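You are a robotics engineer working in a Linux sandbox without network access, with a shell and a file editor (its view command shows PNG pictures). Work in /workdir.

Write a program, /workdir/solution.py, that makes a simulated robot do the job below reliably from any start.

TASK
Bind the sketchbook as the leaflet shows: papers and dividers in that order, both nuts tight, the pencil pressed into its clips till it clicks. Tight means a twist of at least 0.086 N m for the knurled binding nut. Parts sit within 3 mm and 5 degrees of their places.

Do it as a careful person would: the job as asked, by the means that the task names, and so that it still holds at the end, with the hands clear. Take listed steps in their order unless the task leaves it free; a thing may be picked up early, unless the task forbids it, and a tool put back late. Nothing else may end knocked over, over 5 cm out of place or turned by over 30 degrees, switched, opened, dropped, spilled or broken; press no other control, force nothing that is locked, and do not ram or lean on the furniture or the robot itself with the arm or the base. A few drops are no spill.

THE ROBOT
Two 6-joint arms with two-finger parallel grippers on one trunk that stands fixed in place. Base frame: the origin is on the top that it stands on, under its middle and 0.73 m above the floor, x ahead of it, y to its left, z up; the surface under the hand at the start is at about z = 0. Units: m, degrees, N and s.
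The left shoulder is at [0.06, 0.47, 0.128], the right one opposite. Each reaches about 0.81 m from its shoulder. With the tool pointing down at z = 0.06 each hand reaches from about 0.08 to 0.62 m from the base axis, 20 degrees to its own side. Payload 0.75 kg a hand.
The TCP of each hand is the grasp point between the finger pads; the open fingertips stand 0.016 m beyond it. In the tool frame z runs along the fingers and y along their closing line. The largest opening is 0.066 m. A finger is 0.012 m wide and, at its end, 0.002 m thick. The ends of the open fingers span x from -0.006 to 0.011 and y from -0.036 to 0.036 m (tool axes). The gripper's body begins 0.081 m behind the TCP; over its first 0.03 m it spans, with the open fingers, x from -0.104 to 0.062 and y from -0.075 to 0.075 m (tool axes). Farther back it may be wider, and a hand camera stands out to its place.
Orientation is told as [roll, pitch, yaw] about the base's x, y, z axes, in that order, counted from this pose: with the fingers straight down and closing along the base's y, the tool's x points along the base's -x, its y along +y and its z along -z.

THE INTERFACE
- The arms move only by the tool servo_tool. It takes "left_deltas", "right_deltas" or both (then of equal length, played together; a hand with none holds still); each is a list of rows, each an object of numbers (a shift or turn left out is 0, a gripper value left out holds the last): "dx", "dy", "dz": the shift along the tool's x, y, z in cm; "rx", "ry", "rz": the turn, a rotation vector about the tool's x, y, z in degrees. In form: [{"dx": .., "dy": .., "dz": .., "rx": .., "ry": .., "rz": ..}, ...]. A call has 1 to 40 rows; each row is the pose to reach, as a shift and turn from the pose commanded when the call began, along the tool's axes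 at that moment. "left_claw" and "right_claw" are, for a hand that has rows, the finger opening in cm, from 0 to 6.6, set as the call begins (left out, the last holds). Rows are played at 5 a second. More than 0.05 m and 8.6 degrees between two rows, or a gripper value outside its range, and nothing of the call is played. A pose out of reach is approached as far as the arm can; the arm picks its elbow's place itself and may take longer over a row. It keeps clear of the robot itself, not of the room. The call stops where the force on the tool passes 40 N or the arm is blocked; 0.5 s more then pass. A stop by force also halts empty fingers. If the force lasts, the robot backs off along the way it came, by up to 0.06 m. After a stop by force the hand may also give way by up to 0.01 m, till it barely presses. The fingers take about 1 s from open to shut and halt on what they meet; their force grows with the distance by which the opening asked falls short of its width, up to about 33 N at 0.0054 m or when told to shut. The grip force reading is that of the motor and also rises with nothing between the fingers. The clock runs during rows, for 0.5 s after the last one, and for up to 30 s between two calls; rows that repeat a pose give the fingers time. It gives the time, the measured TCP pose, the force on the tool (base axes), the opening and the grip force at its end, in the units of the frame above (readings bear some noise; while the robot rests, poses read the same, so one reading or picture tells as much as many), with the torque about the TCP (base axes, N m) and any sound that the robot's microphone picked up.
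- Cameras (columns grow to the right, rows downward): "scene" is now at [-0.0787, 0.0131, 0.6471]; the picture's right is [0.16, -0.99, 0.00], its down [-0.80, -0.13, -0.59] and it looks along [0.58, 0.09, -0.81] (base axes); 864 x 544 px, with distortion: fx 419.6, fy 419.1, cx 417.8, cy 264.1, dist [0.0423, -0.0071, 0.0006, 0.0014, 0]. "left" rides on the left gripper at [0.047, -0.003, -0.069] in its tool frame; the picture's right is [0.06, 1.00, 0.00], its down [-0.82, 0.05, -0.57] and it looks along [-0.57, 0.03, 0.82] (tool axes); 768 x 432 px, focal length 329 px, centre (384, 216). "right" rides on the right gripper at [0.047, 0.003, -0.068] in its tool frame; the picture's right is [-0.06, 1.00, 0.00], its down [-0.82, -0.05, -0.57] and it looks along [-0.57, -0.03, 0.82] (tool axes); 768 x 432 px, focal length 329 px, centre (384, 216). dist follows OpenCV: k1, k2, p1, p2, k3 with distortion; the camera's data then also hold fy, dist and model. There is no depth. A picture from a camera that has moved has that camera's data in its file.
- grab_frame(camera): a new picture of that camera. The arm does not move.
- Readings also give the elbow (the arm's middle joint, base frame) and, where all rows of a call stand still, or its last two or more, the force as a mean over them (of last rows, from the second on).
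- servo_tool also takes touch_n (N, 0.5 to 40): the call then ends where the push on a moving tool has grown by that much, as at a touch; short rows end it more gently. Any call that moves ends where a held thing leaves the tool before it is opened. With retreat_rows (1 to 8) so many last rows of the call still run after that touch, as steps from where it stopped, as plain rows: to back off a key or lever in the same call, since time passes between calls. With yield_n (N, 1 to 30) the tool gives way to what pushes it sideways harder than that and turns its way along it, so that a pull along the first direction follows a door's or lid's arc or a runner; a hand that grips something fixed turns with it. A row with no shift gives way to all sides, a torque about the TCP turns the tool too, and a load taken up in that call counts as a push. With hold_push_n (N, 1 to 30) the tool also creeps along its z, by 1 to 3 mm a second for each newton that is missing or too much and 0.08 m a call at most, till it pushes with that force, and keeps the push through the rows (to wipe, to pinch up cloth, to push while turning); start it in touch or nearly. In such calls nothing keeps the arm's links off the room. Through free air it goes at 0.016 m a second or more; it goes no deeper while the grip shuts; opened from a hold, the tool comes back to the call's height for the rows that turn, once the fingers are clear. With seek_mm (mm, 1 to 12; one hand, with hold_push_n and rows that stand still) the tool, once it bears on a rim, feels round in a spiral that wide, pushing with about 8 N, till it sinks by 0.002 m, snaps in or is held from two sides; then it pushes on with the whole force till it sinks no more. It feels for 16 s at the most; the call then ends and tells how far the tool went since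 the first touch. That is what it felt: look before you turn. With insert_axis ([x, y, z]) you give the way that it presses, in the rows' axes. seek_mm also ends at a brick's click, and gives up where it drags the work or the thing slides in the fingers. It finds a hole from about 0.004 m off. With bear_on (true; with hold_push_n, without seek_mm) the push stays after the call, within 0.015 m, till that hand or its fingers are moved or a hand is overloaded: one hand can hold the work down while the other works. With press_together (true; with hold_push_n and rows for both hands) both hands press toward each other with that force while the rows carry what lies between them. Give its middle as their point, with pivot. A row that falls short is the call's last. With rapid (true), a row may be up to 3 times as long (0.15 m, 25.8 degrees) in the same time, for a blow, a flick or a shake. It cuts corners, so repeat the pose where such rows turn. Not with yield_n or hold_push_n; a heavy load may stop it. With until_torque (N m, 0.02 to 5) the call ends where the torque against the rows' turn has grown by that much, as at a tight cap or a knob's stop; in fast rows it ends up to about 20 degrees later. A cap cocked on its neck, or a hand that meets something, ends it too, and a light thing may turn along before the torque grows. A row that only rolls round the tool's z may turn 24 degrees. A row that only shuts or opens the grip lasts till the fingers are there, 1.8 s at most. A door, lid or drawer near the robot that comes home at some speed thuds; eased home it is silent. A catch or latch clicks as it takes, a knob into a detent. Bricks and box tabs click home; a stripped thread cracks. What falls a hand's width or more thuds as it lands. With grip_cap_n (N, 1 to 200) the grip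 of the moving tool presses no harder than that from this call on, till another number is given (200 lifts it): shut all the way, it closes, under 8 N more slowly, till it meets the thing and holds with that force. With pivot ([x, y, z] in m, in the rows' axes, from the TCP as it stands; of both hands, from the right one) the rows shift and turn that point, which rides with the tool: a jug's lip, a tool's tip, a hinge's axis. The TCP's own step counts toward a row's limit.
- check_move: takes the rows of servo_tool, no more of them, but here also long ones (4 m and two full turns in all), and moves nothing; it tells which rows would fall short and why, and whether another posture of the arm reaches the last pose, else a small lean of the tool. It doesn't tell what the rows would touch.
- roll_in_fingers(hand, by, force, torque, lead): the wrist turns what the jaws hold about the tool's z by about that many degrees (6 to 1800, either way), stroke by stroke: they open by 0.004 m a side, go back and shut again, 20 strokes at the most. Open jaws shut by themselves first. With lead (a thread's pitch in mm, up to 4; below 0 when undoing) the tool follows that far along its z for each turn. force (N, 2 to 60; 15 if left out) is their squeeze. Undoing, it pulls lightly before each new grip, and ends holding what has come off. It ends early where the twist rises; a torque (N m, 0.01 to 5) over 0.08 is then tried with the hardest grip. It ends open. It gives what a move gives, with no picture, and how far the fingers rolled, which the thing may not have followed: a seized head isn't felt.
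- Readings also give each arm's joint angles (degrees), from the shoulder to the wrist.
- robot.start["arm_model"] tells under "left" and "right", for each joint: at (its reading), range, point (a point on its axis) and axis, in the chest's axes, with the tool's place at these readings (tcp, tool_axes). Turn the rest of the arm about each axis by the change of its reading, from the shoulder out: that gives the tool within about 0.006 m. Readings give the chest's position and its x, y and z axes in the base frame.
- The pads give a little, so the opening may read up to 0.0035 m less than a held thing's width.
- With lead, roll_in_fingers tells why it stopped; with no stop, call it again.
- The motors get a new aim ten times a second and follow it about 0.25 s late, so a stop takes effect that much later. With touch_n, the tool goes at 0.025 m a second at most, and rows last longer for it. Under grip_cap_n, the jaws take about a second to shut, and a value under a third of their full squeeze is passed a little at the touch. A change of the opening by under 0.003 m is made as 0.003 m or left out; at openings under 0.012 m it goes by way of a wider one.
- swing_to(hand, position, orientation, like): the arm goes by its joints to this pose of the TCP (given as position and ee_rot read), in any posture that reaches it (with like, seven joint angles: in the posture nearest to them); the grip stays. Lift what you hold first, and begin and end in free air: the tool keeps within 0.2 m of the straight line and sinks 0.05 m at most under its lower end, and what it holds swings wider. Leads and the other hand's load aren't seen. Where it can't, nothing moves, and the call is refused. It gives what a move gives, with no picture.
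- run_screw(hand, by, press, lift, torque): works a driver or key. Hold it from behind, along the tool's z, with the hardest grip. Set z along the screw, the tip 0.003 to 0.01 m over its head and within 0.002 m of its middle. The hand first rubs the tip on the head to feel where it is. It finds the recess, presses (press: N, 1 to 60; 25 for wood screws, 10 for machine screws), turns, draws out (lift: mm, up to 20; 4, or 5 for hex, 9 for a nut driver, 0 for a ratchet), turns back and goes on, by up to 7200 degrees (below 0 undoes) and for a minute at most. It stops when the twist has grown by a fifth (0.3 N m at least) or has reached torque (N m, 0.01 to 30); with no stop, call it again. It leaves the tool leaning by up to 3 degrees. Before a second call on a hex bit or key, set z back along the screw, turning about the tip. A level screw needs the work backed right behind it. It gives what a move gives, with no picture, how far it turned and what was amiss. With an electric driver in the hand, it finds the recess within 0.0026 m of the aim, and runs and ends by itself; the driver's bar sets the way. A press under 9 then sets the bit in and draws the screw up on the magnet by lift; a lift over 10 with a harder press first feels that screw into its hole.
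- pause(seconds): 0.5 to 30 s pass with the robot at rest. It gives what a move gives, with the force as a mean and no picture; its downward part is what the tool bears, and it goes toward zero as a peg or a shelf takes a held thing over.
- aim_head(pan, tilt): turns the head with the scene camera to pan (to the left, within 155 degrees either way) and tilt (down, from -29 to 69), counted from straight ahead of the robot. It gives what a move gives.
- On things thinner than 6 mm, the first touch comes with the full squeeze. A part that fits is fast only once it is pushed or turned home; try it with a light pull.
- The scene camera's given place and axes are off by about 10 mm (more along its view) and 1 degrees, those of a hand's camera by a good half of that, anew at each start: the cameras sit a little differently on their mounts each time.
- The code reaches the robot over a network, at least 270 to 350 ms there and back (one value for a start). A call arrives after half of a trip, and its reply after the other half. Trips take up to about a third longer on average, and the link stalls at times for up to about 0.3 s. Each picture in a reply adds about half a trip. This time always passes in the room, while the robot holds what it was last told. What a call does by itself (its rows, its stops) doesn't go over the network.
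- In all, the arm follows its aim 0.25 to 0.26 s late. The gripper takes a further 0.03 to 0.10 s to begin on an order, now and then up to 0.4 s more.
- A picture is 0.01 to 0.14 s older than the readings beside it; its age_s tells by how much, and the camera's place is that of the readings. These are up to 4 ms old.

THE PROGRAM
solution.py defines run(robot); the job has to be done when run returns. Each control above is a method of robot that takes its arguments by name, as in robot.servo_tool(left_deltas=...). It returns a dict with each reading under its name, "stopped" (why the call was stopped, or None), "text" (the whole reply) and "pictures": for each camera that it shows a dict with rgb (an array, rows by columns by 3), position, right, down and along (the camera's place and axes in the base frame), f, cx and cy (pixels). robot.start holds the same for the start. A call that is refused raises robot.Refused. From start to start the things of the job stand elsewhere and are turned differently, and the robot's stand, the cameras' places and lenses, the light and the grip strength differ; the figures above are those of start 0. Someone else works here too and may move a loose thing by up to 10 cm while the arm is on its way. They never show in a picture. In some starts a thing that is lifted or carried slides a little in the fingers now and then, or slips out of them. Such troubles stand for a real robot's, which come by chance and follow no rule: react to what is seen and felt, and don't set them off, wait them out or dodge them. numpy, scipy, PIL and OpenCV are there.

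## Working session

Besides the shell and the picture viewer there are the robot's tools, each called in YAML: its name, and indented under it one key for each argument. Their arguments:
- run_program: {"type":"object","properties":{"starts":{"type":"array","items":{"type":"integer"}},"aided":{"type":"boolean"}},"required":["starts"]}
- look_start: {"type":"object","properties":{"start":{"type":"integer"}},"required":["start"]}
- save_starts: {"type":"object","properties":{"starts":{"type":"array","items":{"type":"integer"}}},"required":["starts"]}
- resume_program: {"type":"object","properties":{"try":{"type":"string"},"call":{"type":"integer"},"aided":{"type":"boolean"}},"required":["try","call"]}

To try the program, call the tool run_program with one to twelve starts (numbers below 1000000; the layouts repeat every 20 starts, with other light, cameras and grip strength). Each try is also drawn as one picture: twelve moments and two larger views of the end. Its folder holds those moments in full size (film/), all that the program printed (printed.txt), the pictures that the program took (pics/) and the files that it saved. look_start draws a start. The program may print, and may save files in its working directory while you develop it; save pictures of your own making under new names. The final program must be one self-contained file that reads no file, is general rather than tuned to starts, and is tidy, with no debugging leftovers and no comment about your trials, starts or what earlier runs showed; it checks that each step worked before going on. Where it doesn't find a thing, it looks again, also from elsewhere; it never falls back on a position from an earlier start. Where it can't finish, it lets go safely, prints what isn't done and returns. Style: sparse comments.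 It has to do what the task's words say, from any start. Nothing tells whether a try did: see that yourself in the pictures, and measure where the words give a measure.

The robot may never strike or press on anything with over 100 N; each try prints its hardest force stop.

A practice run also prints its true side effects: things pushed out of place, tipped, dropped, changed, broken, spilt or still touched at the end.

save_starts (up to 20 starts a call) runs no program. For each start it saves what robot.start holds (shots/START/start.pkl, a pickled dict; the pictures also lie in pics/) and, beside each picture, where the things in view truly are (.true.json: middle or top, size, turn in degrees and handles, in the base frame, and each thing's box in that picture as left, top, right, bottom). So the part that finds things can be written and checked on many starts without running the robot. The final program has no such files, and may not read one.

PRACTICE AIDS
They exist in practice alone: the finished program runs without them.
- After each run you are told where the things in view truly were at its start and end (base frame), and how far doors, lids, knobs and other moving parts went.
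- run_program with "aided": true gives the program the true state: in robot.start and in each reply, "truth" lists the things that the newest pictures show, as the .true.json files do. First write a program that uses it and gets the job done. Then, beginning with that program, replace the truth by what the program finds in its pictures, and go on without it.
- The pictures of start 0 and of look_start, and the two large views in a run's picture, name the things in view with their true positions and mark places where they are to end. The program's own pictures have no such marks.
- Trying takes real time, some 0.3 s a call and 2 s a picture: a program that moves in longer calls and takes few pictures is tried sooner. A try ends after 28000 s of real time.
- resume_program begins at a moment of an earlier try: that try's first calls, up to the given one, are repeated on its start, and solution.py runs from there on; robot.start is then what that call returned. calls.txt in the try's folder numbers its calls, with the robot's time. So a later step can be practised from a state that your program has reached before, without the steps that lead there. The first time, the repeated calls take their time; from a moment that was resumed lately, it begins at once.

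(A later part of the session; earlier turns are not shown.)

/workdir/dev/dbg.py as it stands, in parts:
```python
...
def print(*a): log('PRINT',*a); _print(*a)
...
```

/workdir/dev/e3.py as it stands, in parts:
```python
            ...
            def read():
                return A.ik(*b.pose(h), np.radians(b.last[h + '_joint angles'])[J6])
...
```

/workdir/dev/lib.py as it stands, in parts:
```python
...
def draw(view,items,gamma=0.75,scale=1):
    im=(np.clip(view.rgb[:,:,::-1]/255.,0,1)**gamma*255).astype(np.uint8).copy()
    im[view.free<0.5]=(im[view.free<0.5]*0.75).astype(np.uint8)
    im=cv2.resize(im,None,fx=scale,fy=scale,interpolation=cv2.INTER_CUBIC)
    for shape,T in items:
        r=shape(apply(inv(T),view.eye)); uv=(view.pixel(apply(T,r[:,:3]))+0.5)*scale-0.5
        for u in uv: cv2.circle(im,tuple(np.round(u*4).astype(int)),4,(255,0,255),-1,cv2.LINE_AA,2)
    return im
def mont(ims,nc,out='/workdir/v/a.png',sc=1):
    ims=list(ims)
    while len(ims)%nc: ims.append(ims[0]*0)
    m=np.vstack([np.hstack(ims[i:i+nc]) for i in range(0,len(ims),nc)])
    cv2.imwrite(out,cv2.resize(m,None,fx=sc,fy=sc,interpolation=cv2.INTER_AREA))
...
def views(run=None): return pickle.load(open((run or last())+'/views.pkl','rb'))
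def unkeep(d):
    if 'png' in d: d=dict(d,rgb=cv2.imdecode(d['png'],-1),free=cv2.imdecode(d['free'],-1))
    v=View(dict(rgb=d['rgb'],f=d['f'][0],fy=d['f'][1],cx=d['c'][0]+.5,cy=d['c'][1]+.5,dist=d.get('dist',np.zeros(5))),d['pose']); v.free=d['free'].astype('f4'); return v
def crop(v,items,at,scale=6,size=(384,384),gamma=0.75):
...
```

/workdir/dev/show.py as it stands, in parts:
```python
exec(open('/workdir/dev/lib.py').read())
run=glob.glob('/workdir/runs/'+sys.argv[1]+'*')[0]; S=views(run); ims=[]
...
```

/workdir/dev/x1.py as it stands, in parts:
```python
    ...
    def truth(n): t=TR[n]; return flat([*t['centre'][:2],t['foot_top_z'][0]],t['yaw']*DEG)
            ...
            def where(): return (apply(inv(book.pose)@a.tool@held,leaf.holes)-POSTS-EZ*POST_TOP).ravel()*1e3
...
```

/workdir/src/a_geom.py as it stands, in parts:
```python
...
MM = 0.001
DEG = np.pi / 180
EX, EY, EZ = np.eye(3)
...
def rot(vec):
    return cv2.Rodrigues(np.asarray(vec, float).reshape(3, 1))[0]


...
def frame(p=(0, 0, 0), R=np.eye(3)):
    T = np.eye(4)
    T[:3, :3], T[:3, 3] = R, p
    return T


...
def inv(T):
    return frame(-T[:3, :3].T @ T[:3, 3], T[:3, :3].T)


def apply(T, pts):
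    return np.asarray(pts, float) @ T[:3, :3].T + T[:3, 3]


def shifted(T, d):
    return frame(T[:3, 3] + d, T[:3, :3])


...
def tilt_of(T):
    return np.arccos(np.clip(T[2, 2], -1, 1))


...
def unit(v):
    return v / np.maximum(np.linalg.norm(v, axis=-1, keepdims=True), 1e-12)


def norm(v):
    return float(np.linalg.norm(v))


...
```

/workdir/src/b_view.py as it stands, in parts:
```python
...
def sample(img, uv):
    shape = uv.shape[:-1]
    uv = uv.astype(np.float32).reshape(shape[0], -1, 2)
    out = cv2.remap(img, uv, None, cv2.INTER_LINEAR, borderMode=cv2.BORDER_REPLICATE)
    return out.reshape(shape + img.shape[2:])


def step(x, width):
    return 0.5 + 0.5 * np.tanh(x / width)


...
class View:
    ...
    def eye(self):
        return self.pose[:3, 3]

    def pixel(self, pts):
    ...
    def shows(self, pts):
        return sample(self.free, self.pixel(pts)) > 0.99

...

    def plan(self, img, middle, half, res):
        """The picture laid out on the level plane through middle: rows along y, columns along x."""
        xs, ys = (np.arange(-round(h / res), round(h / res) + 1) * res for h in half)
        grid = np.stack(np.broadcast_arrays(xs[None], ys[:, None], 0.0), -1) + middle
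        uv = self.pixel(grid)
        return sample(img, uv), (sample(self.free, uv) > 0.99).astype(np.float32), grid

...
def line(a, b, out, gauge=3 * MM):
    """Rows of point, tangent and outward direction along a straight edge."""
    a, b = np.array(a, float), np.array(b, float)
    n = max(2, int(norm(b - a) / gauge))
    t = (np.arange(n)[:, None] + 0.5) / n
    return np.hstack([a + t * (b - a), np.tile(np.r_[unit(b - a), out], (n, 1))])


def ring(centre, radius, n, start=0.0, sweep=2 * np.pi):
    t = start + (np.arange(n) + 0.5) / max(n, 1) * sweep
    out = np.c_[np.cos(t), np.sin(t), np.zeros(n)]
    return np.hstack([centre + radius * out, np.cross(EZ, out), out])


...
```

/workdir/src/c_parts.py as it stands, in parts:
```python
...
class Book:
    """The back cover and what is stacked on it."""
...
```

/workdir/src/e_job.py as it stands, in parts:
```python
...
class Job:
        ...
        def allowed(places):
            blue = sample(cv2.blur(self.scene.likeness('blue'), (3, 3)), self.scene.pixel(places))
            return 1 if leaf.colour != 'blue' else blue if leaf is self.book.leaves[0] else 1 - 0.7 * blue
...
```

View /workdir/v/a.png

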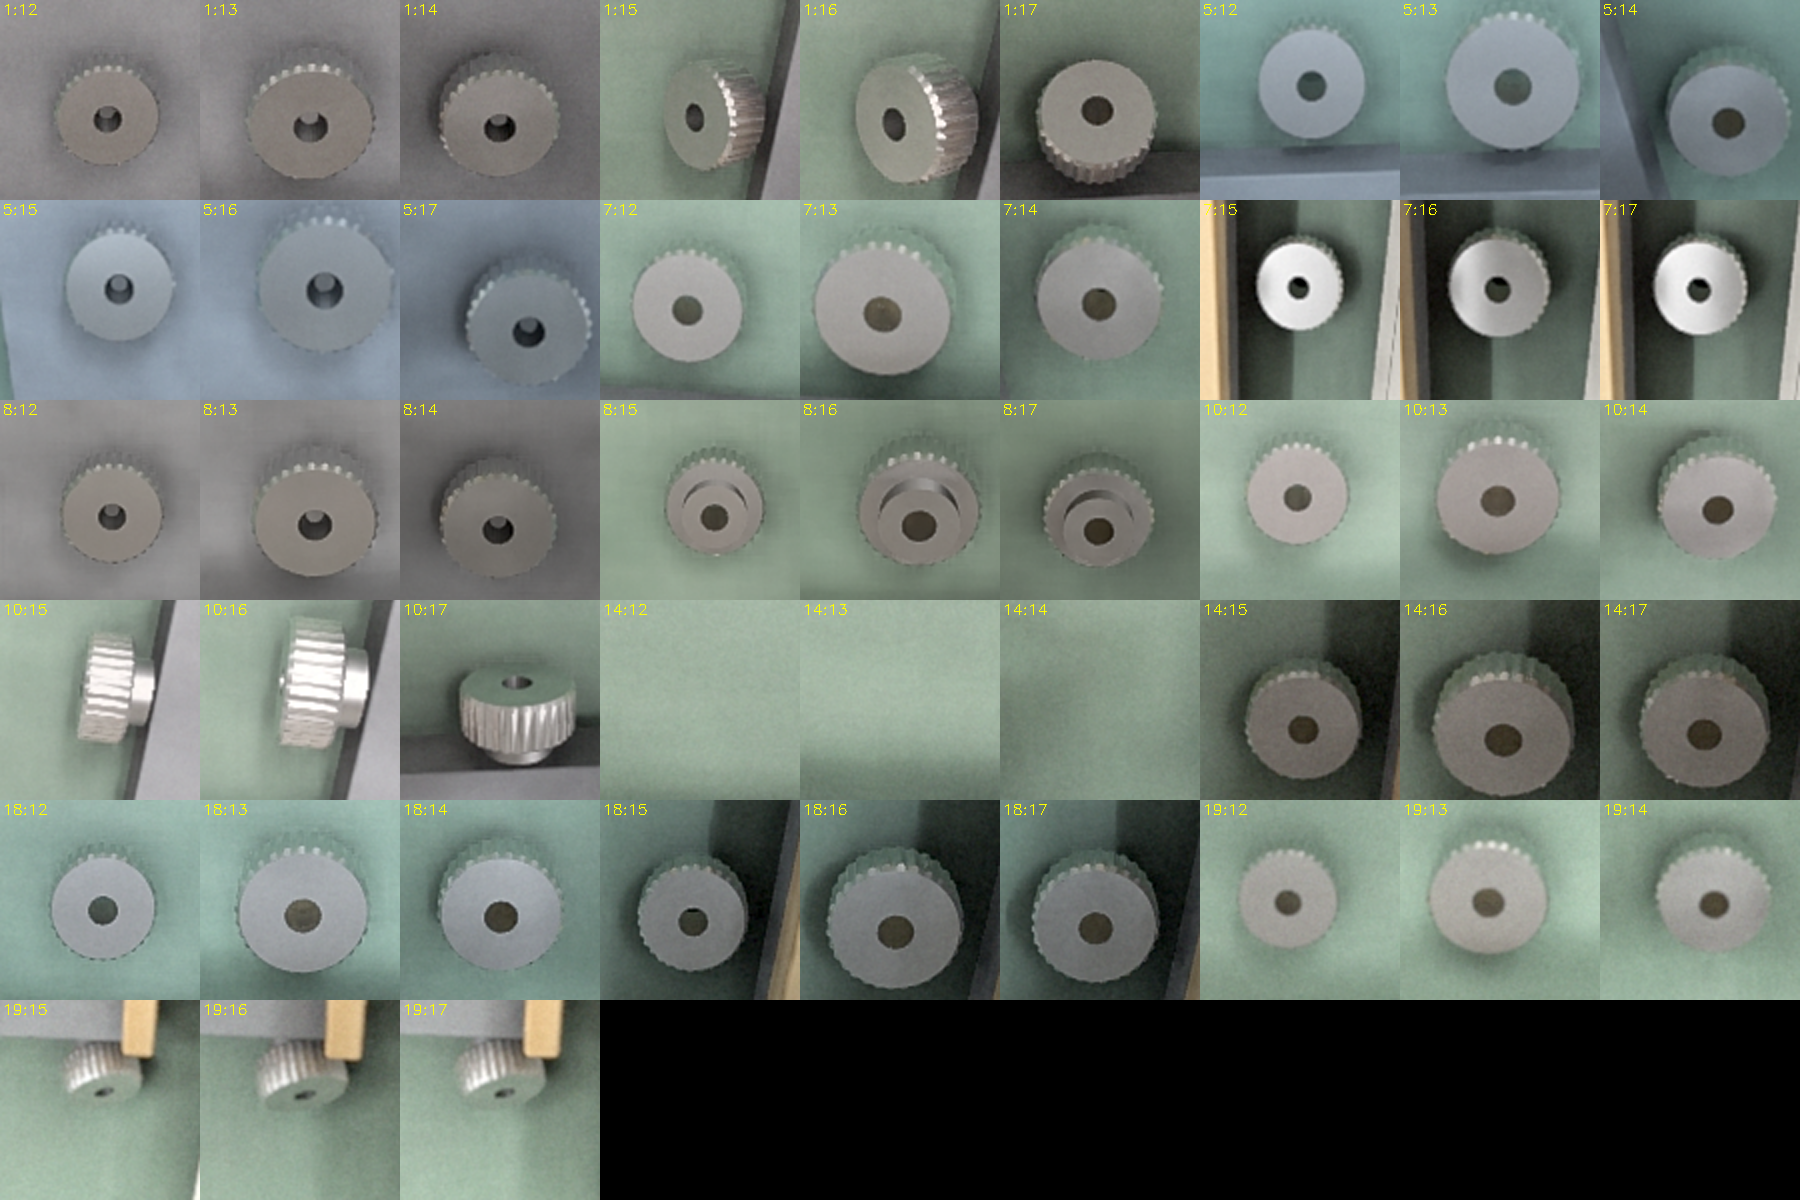

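```bash
cd /workdir && cat > dev/t11.py <<'E'
exec(open('/workdir/dev/lib.py').read())
ims=[]
for i,ks in ((1,(8,9,10,11)),(7,(8,11,1,3)),(19,(8,9,10,11))):
    S=views(f'/workdir/runs/013_start{i}')
    for k in ks:
        d=S[k]; v=unkeep(d); im=draw(v,[(Book().shape,d['T'])] if 'T' in d else []); cv2.putText(im,f'{i}:{k}',(2,14),0,0.5,(0,255,255),1); ims.append(im)
mont(ims,3,sc=0.8)
E
python dev/t11.py
```

```text
(no output)
```

View /workdir/v/a.png

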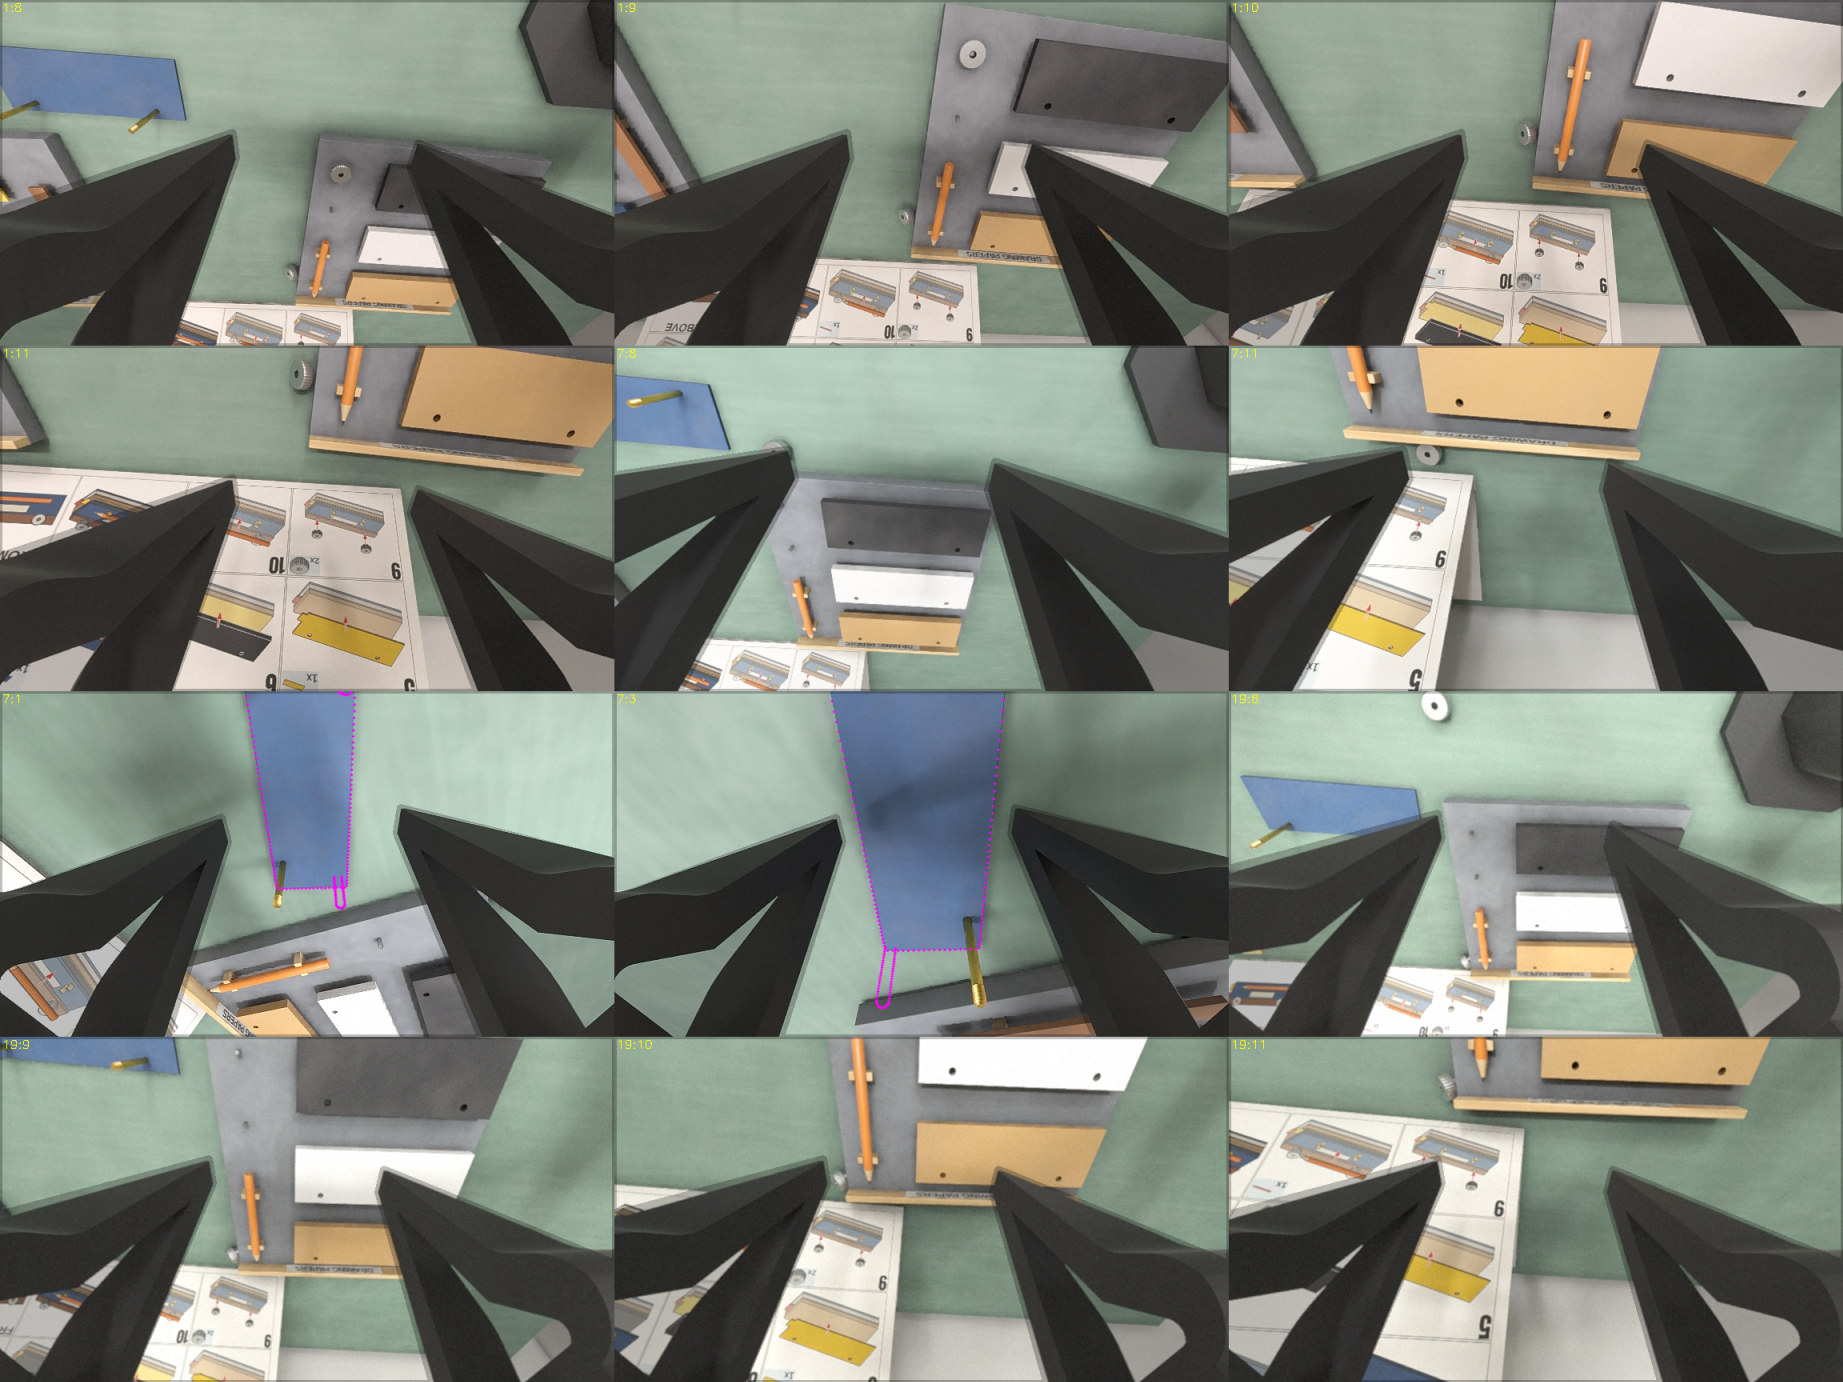

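```bash
cd /workdir && grep -h "knurled" runs/013_start{1,10,19,8}/log.txt | sed 's/.*yaw/yaw/' ; python - <<'E'
s=open('/workdir/src/b_view.py').read()
s=s.replace('''    def plan(self''','''    def grain(self):
        """The direction of edges, as cosine and sine of twice its angle, and their strength from 0 to 1."""
        if 'grain' not in self.maps:
            log = np.log(cv2.GaussianBlur(self.rgb, (0, 0), 0.8) + 12)
            log = 2 * log - log.mean(2, keepdims=True)
            gx, gy = (cv2.Sobel(log, -1, *order, scale=1 / 8) for order in ((1, 0), (0, 1)))
            grain = np.dstack([(gx * gx - gy * gy).sum(2), 2 * (gx * gy).sum(2), (gx * gx + gy * gy).sum(2)])
            grain = cv2.GaussianBlur(grain, (0, 0), 0.8)
            grain /= grain[..., 2:] + 4 * np.median(grain[self.free > 0, 2]) + 3e-4
            self.maps['grain'] = grain * self.free[..., None]
        return self.maps['grain']

    def ground(self, uv, z):
        """Where the ray through a pixel of an undistorted picture meets the level plane at z."""
        ray = self.pose[:3, :3] @ np.r_[(uv - self.centre) / self.focal, 1]
        return self.eye + ray * (z - self.eye[2]) / min(ray[2], -1e-3)

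    def plan(self''')
open('/workdir/src/b_view.py','w').write(s)
E
cat > src/c_small.py <<'E'


# The nut's frame is in the middle of its knurled head, with z up and the collar below.
NUT_RADIUS, NUT_HALF, COLLAR_RADIUS, NUT_FOOT, BORE = np.array([10.3, 4.5, 6.7, 8.5, 2.9]) * MM
BOARD = 18 * MM
TIPPED = 50 * DEG
NUT_FACE = np.vstack([ring(EZ * NUT_HALF, NUT_RADIUS, 36), ring(EZ * NUT_HALF, BORE, 18)])
NUT_EDGES = np.vstack([NUT_FACE, ring(-EZ * NUT_HALF, NUT_RADIUS, 24), ring(-EZ * NUT_FOOT, COLLAR_RADIUS, 24),
                       ring(-EZ * NUT_FOOT, BORE, 18)]
                      + [line(p[:3] - EZ * NUT_HALF, p[:3] + EZ * NUT_HALF, p[6:], 2.9 * MM) for p in ring(0, NUT_RADIUS, 16)])


def nut_edges(eye):
    """The nut's rims and ribs that it doesn't hide itself."""
    rays = NUT_EDGES[:, None, :3] + unit(eye - NUT_EDGES[:, :3])[:, None] * np.array([0.7, 1.5, 3, 6, 10])[:, None] * MM
    radius, z = np.linalg.norm(rays[..., :2], axis=2), rays[..., 2]
    solid = (z < NUT_HALF) & (z > -NUT_FOOT) & (radius < np.where(z > -NUT_HALF, NUT_RADIUS, COLLAR_RADIUS))
    return NUT_EDGES[~solid.any(1)]


def nut_rests(step):
    """The ways a nut can rest, as turns and heights over its floor: upright, upside down, tipped, on its side."""
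    yield np.eye(3), NUT_FOOT
    yield rot(EY * np.pi), NUT_HALF
    for tilt in (TIPPED, 90 * DEG):
        for azimuth in np.arange(0, 360, step) * DEG:
            yield rot(EZ * azimuth) @ rot(EY * tilt), NUT_RADIUS * np.sin(tilt) + NUT_HALF * np.cos(tilt)


def match_nut(view, uv, floor, reach, step):
    """The best match for a nut within reach pixels of uv: its score from 0 to 1 and its pose."""
    grain = view.grain()[..., :2]
    best = (-1.0, None)
    for R, height in nut_rests(step):
        pose = frame(view.ground(uv, floor + height), R)
        rows = nut_edges(apply(inv(pose), view.eye))
        at = view.pixel(apply(pose, rows[:, :3]))
        along = view.pixel(apply(pose, rows[:, :3] + MM * rows[:, 3:6])) - at
        weight, angle = np.linalg.norm(along, axis=1), 2 * np.arctan2(along[:, 1], along[:, 0])
        size = int(np.abs(at - uv).max()) + 2
        template = np.zeros((2 * size + 1, 2 * size + 1, 2), np.float32)
        x, y = np.round(at - uv + size).astype(int).T
        np.add.at(template, (y, x), -np.c_[np.cos(angle), np.sin(angle)] * (weight / weight.sum())[:, None])
        patch = sample(grain, uv + np.mgrid[-size - reach:size + reach + 1, -size - reach:size + reach + 1].T)
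        _, score, _, place = cv2.minMaxLoc(cv2.matchTemplate(patch, template, cv2.TM_CCORR))
        if score > best[0]:
            best = (score, frame(view.ground(uv + place - reach, floor + height), R))
    return best


def find_nuts(view, allowed, count=12):
    """Matches for nuts where edges of all directions come together, the best first."""
    scale = view.focal[0] / norm(view.ground(view.centre - [0, 120], BOARD) - view.eye)
    grain = cv2.GaussianBlur(view.grain(), (0, 0), 0.7 * NUT_RADIUS * scale)
    grey = cv2.GaussianBlur(step(0.22 - np.hypot(*view.tone[..., :2].transpose(2, 0, 1)), 0.04), (0, 0), 0.5 * NUT_RADIUS * scale)
    busy = (grain[..., 2] - 0.7 * np.linalg.norm(grain[..., :2], axis=2)) * grey * view.free
    peaks = np.argwhere((busy == cv2.dilate(busy, np.ones((11, 11)))) & (busy > 0.06))
    peaks = [uv for uv in peaks[np.argsort(-busy[tuple(peaks.T)])][:, ::-1] if allowed(view.ground(uv, BOARD))]
    found = [max((match_nut(view, uv, floor, int(9 * MM * scale), 20) for floor in (0, BOARD)), key=lambda m: m[0])
             for uv in peaks[:count]]
    return sorted(found, key=lambda m: -m[0])
E
cat > dev/t12.py <<'E'
exec(open('/workdir/dev/lib.py').read())
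ims=[]
for i in (1,5,7,8,10,14,18,19):
    S=views(f'/workdir/runs/013_start{i}')
    for k,d in enumerate(S):
        if d['tag']!='nut': continue
        v=unkeep(d); t=time.time(); floor=BOARD*(d['p'][2]>0.018); uv=v.pixel(d['p'])
        sc,T=match_nut(v,uv,floor,25,15); sc,T=match_nut(v,v.pixel(T[:3,3]),floor,3,7.5); sc2,T2=match_nut(v,v.pixel(T[:3,3]),BOARD-floor,8,15)
        im=crop(v,[(nut_edges,T)],d['p'],2,(200,200)); cv2.putText(im,f'{i}:{k} {sc:.2f} {tilt_of(T)/DEG:.0f} /{sc2:.2f}',(2,14),0,0.5,(0,255,255),1); ims.append(im)
print(time.time()-t)
mont(ims,9)
E
python dev/t12.py
```

```text
yaw': -92.0, 'tilt': 0, 'foot_top_z': [0.018, 0.031]}
yaw': 52.0, 'tilt': 52, 'foot_top_z': [-0.005, 0.024]}
yaw': -128.0, 'tilt': 0, 'foot_top_z': [0.0, 0.013]}
yaw': 87.0, 'tilt': 90, 'foot_top_z': [0.0, 0.021]}
yaw': -121.0, 'tilt': 0, 'foot_top_z': [0.0, 0.013]}
yaw': -151.0, 'tilt': 51, 'foot_top_z': [-0.004, 0.023]}
yaw': -89.0, 'tilt': 0, 'foot_top_z': [0.018, 0.031]}
yaw': -77.0, 'tilt': 180, 'foot_top_z': [0.0, 0.013]}
0.601006269454956
```

View /workdir/v/a.png

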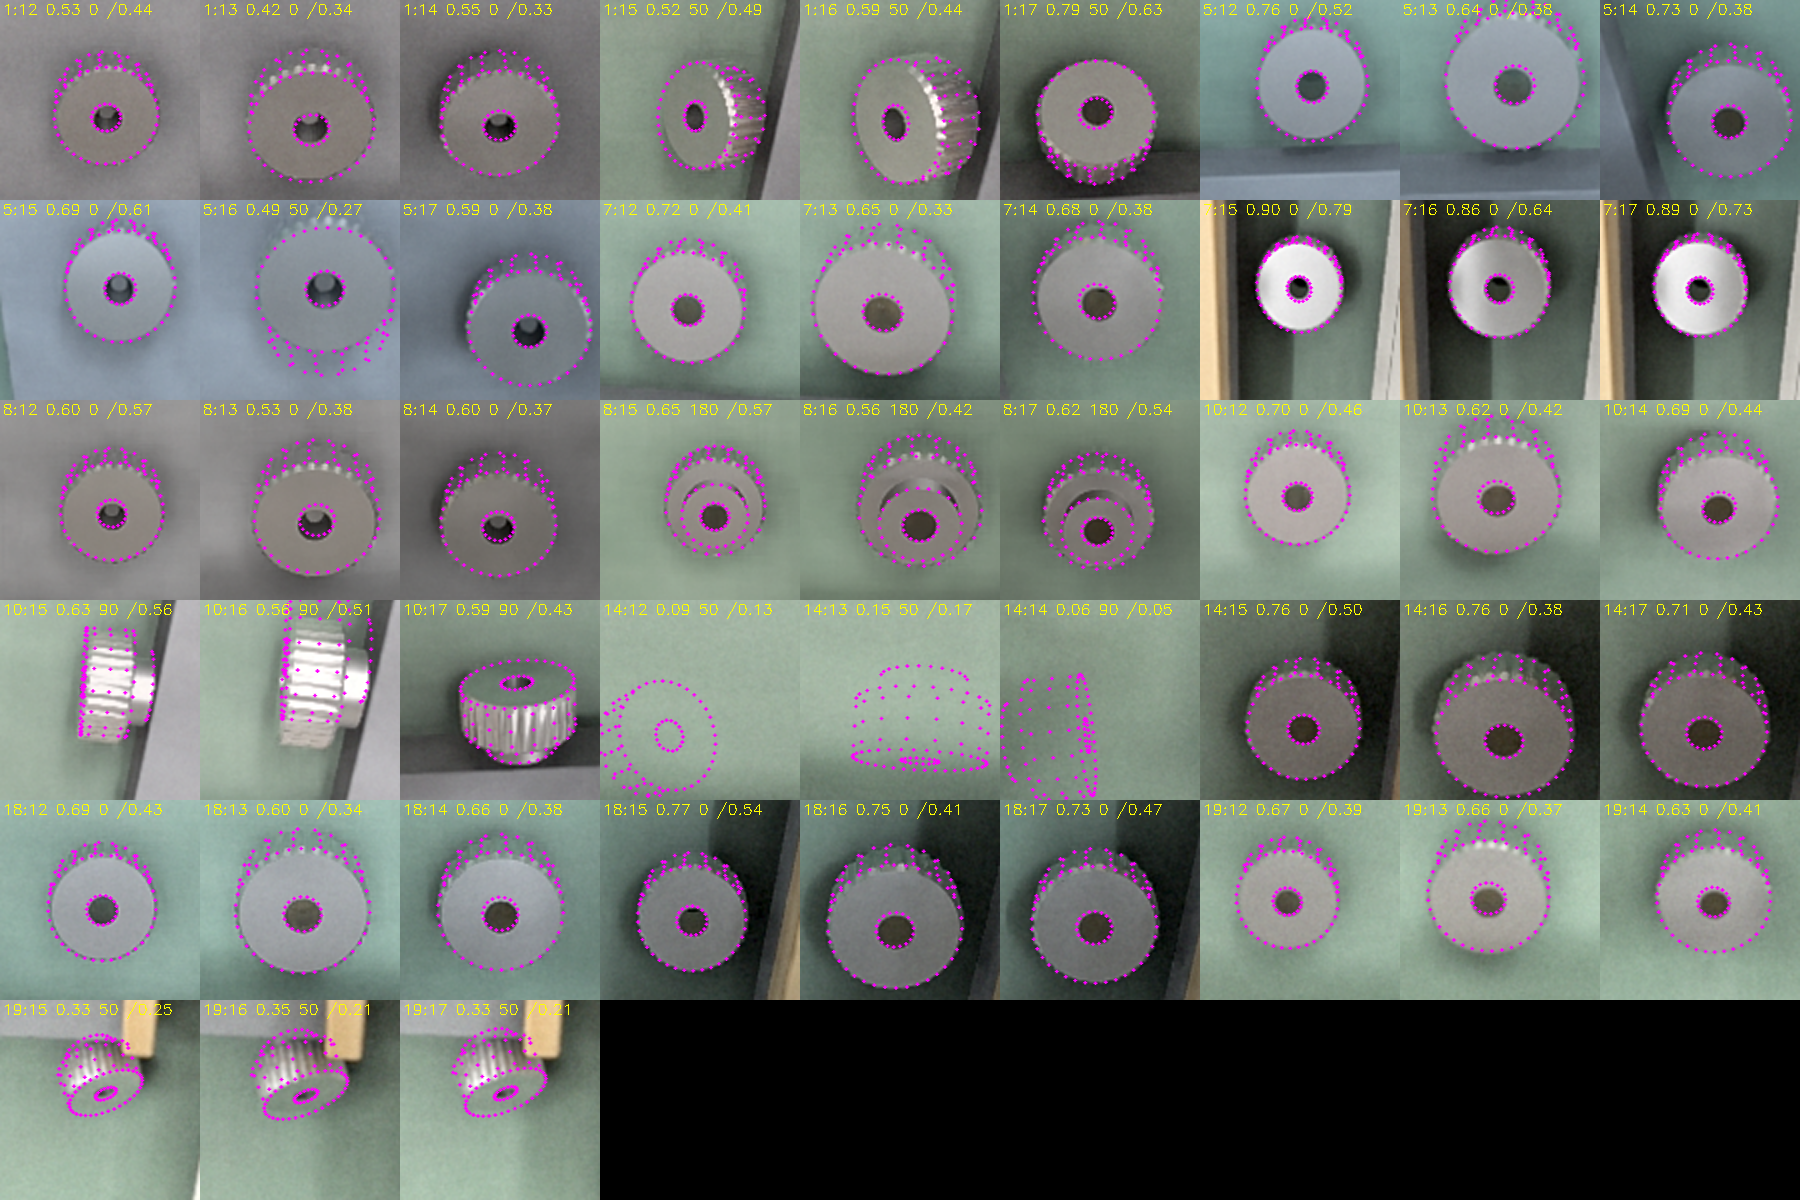

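```bash
cd /workdir && python - <<'E'
s=open('/workdir/src/c_small.py').read()
a=s.index('def match_nut'); b=s.index('def find_nuts')
s=s[:a]+'''def nut_scores(view, pose, shifts):
    """How well the picture's edges run as those of a nut at this pose, for each shift of it."""
    rows = nut_edges(apply(inv(pose), view.eye))
    at, uv = view.pixel(apply(pose, rows[:, :3])), view.pixel(pose[:3, 3])
    along = view.pixel(apply(pose, rows[:, :3] + MM * rows[:, 3:6])) - at
    weight, angle = np.linalg.norm(along, axis=1), 2 * np.arctan2(along[:, 1], along[:, 0])
    places = view.pixel(pose[:3, 3] + shifts) - uv
    size, reach = (int(min(np.abs(d).max(), 150)) + 2 for d in (at - uv, places))
    template = np.zeros((2 * size + 1, 2 * size + 1, 2), np.float32)
    x, y = np.clip(np.round(at - uv + size).astype(int), 0, 2 * size).T
    np.add.at(template, (y, x), -np.c_[np.cos(angle), np.sin(angle)] * (weight / weight.sum())[:, None])
    patch = sample(view.grain()[..., :2], uv + np.mgrid[-size - reach:size + reach + 1, -size - reach:size + reach + 1].T)
    return sample(cv2.dilate(cv2.matchTemplate(patch, template, cv2.TM_CCORR), np.ones((len(shifts) // 20,) * 2)), places + reach)


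def match_nut(views, near, half, step=15):
    """The best match, on the table or on a board, for a nut that the first view shows near this point."""
    shifts = np.mgrid[-20:21, -20:21, 0:1].T[0] * half / 20
    best = (-1.0, None)
    for floor in (0, BOARD):
        for R, height in nut_rests(step):
            pose = frame(views[0].ground(views[0].pixel(near), floor + height), R)
            scores = sum(nut_scores(view, pose, shifts) for view in views) / len(views)
            k = np.unravel_index(np.argmax(scores), scores.shape)
            if scores[k] > best[0]:
                best = (float(scores[k]), shifted(pose, shifts[k]))
    return best


'''+s[b:]
s=s.replace("return sample(cv2.dilate(cv2.matchTemplate(patch, template, cv2.TM_CCORR), np.ones((len(shifts) // 20,) * 2)), places + reach)","return sample(cv2.matchTemplate(patch, template, cv2.TM_CCORR), places + reach)")
a=s.index("    peaks = [uv for uv")
s=s[:a]+'''    places = [view.ground(uv, BOARD) for uv in peaks[np.argsort(-busy[tuple(peaks.T)])][:, ::-1]]
    return sorted((match_nut([view], p, 10 * MM, 24) for p in list(filter(allowed, places))[:count]), key=lambda m: -m[0])
'''
s=s.replace("8.5, 2.9]","8.5, 2.75]").replace("TIPPED = 50 * DEG","TIPPED = 51.5 * DEG")
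open('/workdir/src/c_small.py','w').write(s)
E
cat > dev/t12.py <<'E'
exec(open('/workdir/dev/lib.py').read())
ims=[]
for i in (1,5,7,8,10,14,18,19):
    run=f'/workdir/runs/013_start{i}'; S=views(run); TR,D=pickle.load(open(run+'/truth.pkl','rb'))
    N=[d for d in S if d['tag']=='nut']; P=[d['p'] for d in N[::3]]; foot=TR['leaflet']['centre'][0]-0.096
    for k in (0,3):
        t=time.time(); V=[unkeep(N[k]),unkeep(N[k+2])]
        sc,T=match_nut(V,N[k]['p'],10*MM); print(i,'close %.2f tilt %.0f'%(sc,tilt_of(T)/DEG),(T[:3,3]-N[k]['p'])*1e3,'%.1fs'%(time.time()-t))
    for k,d in enumerate(S):
        if d['tag']!='scan': continue
        v=unkeep(d); t=time.time()
        F=find_nuts(v,lambda p:p[0]<foot and norm((p-v.eye)[:2])<0.26)
        o=[]
        for sc,T in F[:5]:
            hit=min(norm((T[:3,3]-p)[:2]) for p in P)<0.02
            o.append(('*' if hit else ' ')+'%.2f/%d'%(sc,tilt_of(T)/DEG))
            if sc>0.3:
                im=crop(v,[(nut_edges,T)] if 0 else [],T[:3,3],2,(120,120)); cv2.putText(im,f'{i}:{k} {sc:.2f} {tilt_of(T)/DEG:.0f}',(2,12),0,0.4,(0,255,255) if hit else (0,0,255),1); ims.append(im)
        print('   ',k,len(F),'vis',[int(v.shows(p[None])[0]) for p in P],' '.join(o),'%.1fs'%(time.time()-t))
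mont(ims,14)
E
python dev/t12.py
```

```text
1 close 0.52 tilt 0 [0.9  1.39 1.5 ] 1.1s
1 close 0.56 tilt 52 [1.76 2.36 1.86] 1.0s
    8 12 vis [1, 1] *0.63/51  0.45/90  0.41/51  0.41/90  0.33/51 2.5s
    9 12 vis [1, 1] *0.83/0 *0.81/0 *0.42/51  0.40/90  0.39/51 2.4s
    10 12 vis [0, 1]  0.44/90 *0.42/51  0.41/90  0.40/51  0.40/90 2.4s
    11 12 vis [0, 1] *0.51/51  0.47/90  0.44/90  0.44/90  0.43/90 2.4s
5 close 0.74 tilt 0 [-4.45  2.    1.5 ] 1.0s
5 close 0.63 tilt 0 [-4.47  3.51  1.5 ] 0.9s
    8 12 vis [1, 1] *0.68/0 *0.61/51  0.43/51  0.38/90  0.38/90 2.4s
    9 12 vis [0, 1] *0.65/0  0.46/90  0.45/90  0.39/90  0.38/51 2.3s
    10 12 vis [0, 0]  0.47/90  0.46/90  0.40/90  0.38/51  0.37/51 2.2s
    11 12 vis [0, 0]  0.45/90  0.44/90  0.43/51  0.43/90  0.38/90 2.2s
7 close 0.68 tilt 0 [-0.01 -2.42  1.5 ] 0.9s
7 close 0.88 tilt 0 [0.07 4.35 1.5 ] 0.7s
    8 12 vis [0, 1]  0.42/51  0.40/51  0.36/51  0.33/51  0.30/51 2.2s
    9 12 vis [0, 1]  0.46/51  0.45/51  0.41/90  0.39/90  0.37/51 2.4s
    10 12 vis [0, 1]  0.49/51 *0.46/51  0.41/51  0.38/51  0.37/51 2.5s
    11 12 vis [0, 1] *0.67/0  0.42/90  0.42/51  0.40/90  0.39/51 2.6s
8 close 0.59 tilt 0 [0.41 2.49 1.5 ] 0.8s
8 close 0.63 tilt 180 [ 0.96  2.95 -2.5 ] 0.8s
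    8 12 vis [0, 0]  0.44/51  0.43/51  0.42/90  0.38/51  0.37/51 2.3s
    9 12 vis [1, 1] *0.67/0 *0.59/180  0.45/51  0.45/51  0.42/90 2.3s
    10 12 vis [0, 0]  0.51/51  0.49/51  0.40/51  0.39/51  0.38/51 2.2s
    11 12 vis [0, 0]  0.45/51  0.44/51  0.43/90  0.42/90  0.39/90 2.3s
10 close 0.68 tilt 0 [-3.1  -1.07  1.5 ] 0.8s
10 close 0.58 tilt 90 [-3.61  0.98  0.3 ] 0.9s
    8 12 vis [1, 1] *0.63/0 *0.50/90  0.47/90  0.40/90  0.35/90 2.3s
    9 12 vis [0, 1] *0.49/90  0.48/90  0.48/51  0.43/90  0.43/51 2.5s
    10 12 vis [0, 0]  0.51/90  0.49/90  0.46/90  0.44/90  0.42/90 2.7s
    11 12 vis [0, 0]  0.52/90  0.52/90  0.52/90  0.47/90  0.46/90 2.5s
14 close 0.08 tilt 52 [ 1.55  9.82 21.86] 0.9s
14 close 0.76 tilt 0 [-1.03  2.9   1.5 ] 0.9s
    8 12 vis [1, 1] *0.69/0  0.41/90  0.39/90  0.39/51  0.37/90 2.3s
    9 12 vis [0, 1]  0.42/90  0.40/90  0.38/90  0.37/90  0.32/51 2.3s
    10 12 vis [0, 0]  0.40/90  0.40/90  0.40/51  0.37/51  0.37/90 2.6s
    11 12 vis [0, 1] *0.56/51  0.42/51  0.41/90  0.40/51  0.39/90 2.4s
18 close 0.67 tilt 0 [ 0.01 -0.05  1.5 ] 1.0s
18 close 0.76 tilt 0 [1.03 1.99 1.5 ] 1.0s
    8 12 vis [1, 1] *0.86/0  0.48/90  0.44/51  0.42/90  0.39/90 2.6s
    9 12 vis [0, 1]  0.46/51  0.45/90  0.42/90  0.40/90  0.39/90 2.7s
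    10 12 vis [0, 0]  0.50/90  0.47/90  0.46/90  0.44/90  0.41/90 2.7s
    11 12 vis [0, 1] *0.71/0  0.54/90  0.52/90  0.51/90  0.46/90 2.7s
19 close 0.63 tilt 0 [-2.59 -2.48  1.5 ] 0.9s
19 close 0.36 tilt 52 [-0.98  6.53  1.86] 0.8s
    8 12 vis [1, 1] *0.68/0  0.45/51  0.44/51  0.39/51  0.36/51 2.5s
    9 12 vis [0, 1]  0.44/51  0.44/51  0.41/51  0.41/90  0.39/90 2.4s
    10 12 vis [0, 1]  0.47/90  0.44/90 *0.43/51  0.41/90  0.40/90 2.4s
    11 12 vis [0, 1]  0.52/90  0.50/90  0.49/90  0.49/90  0.47/90 2.4s
```

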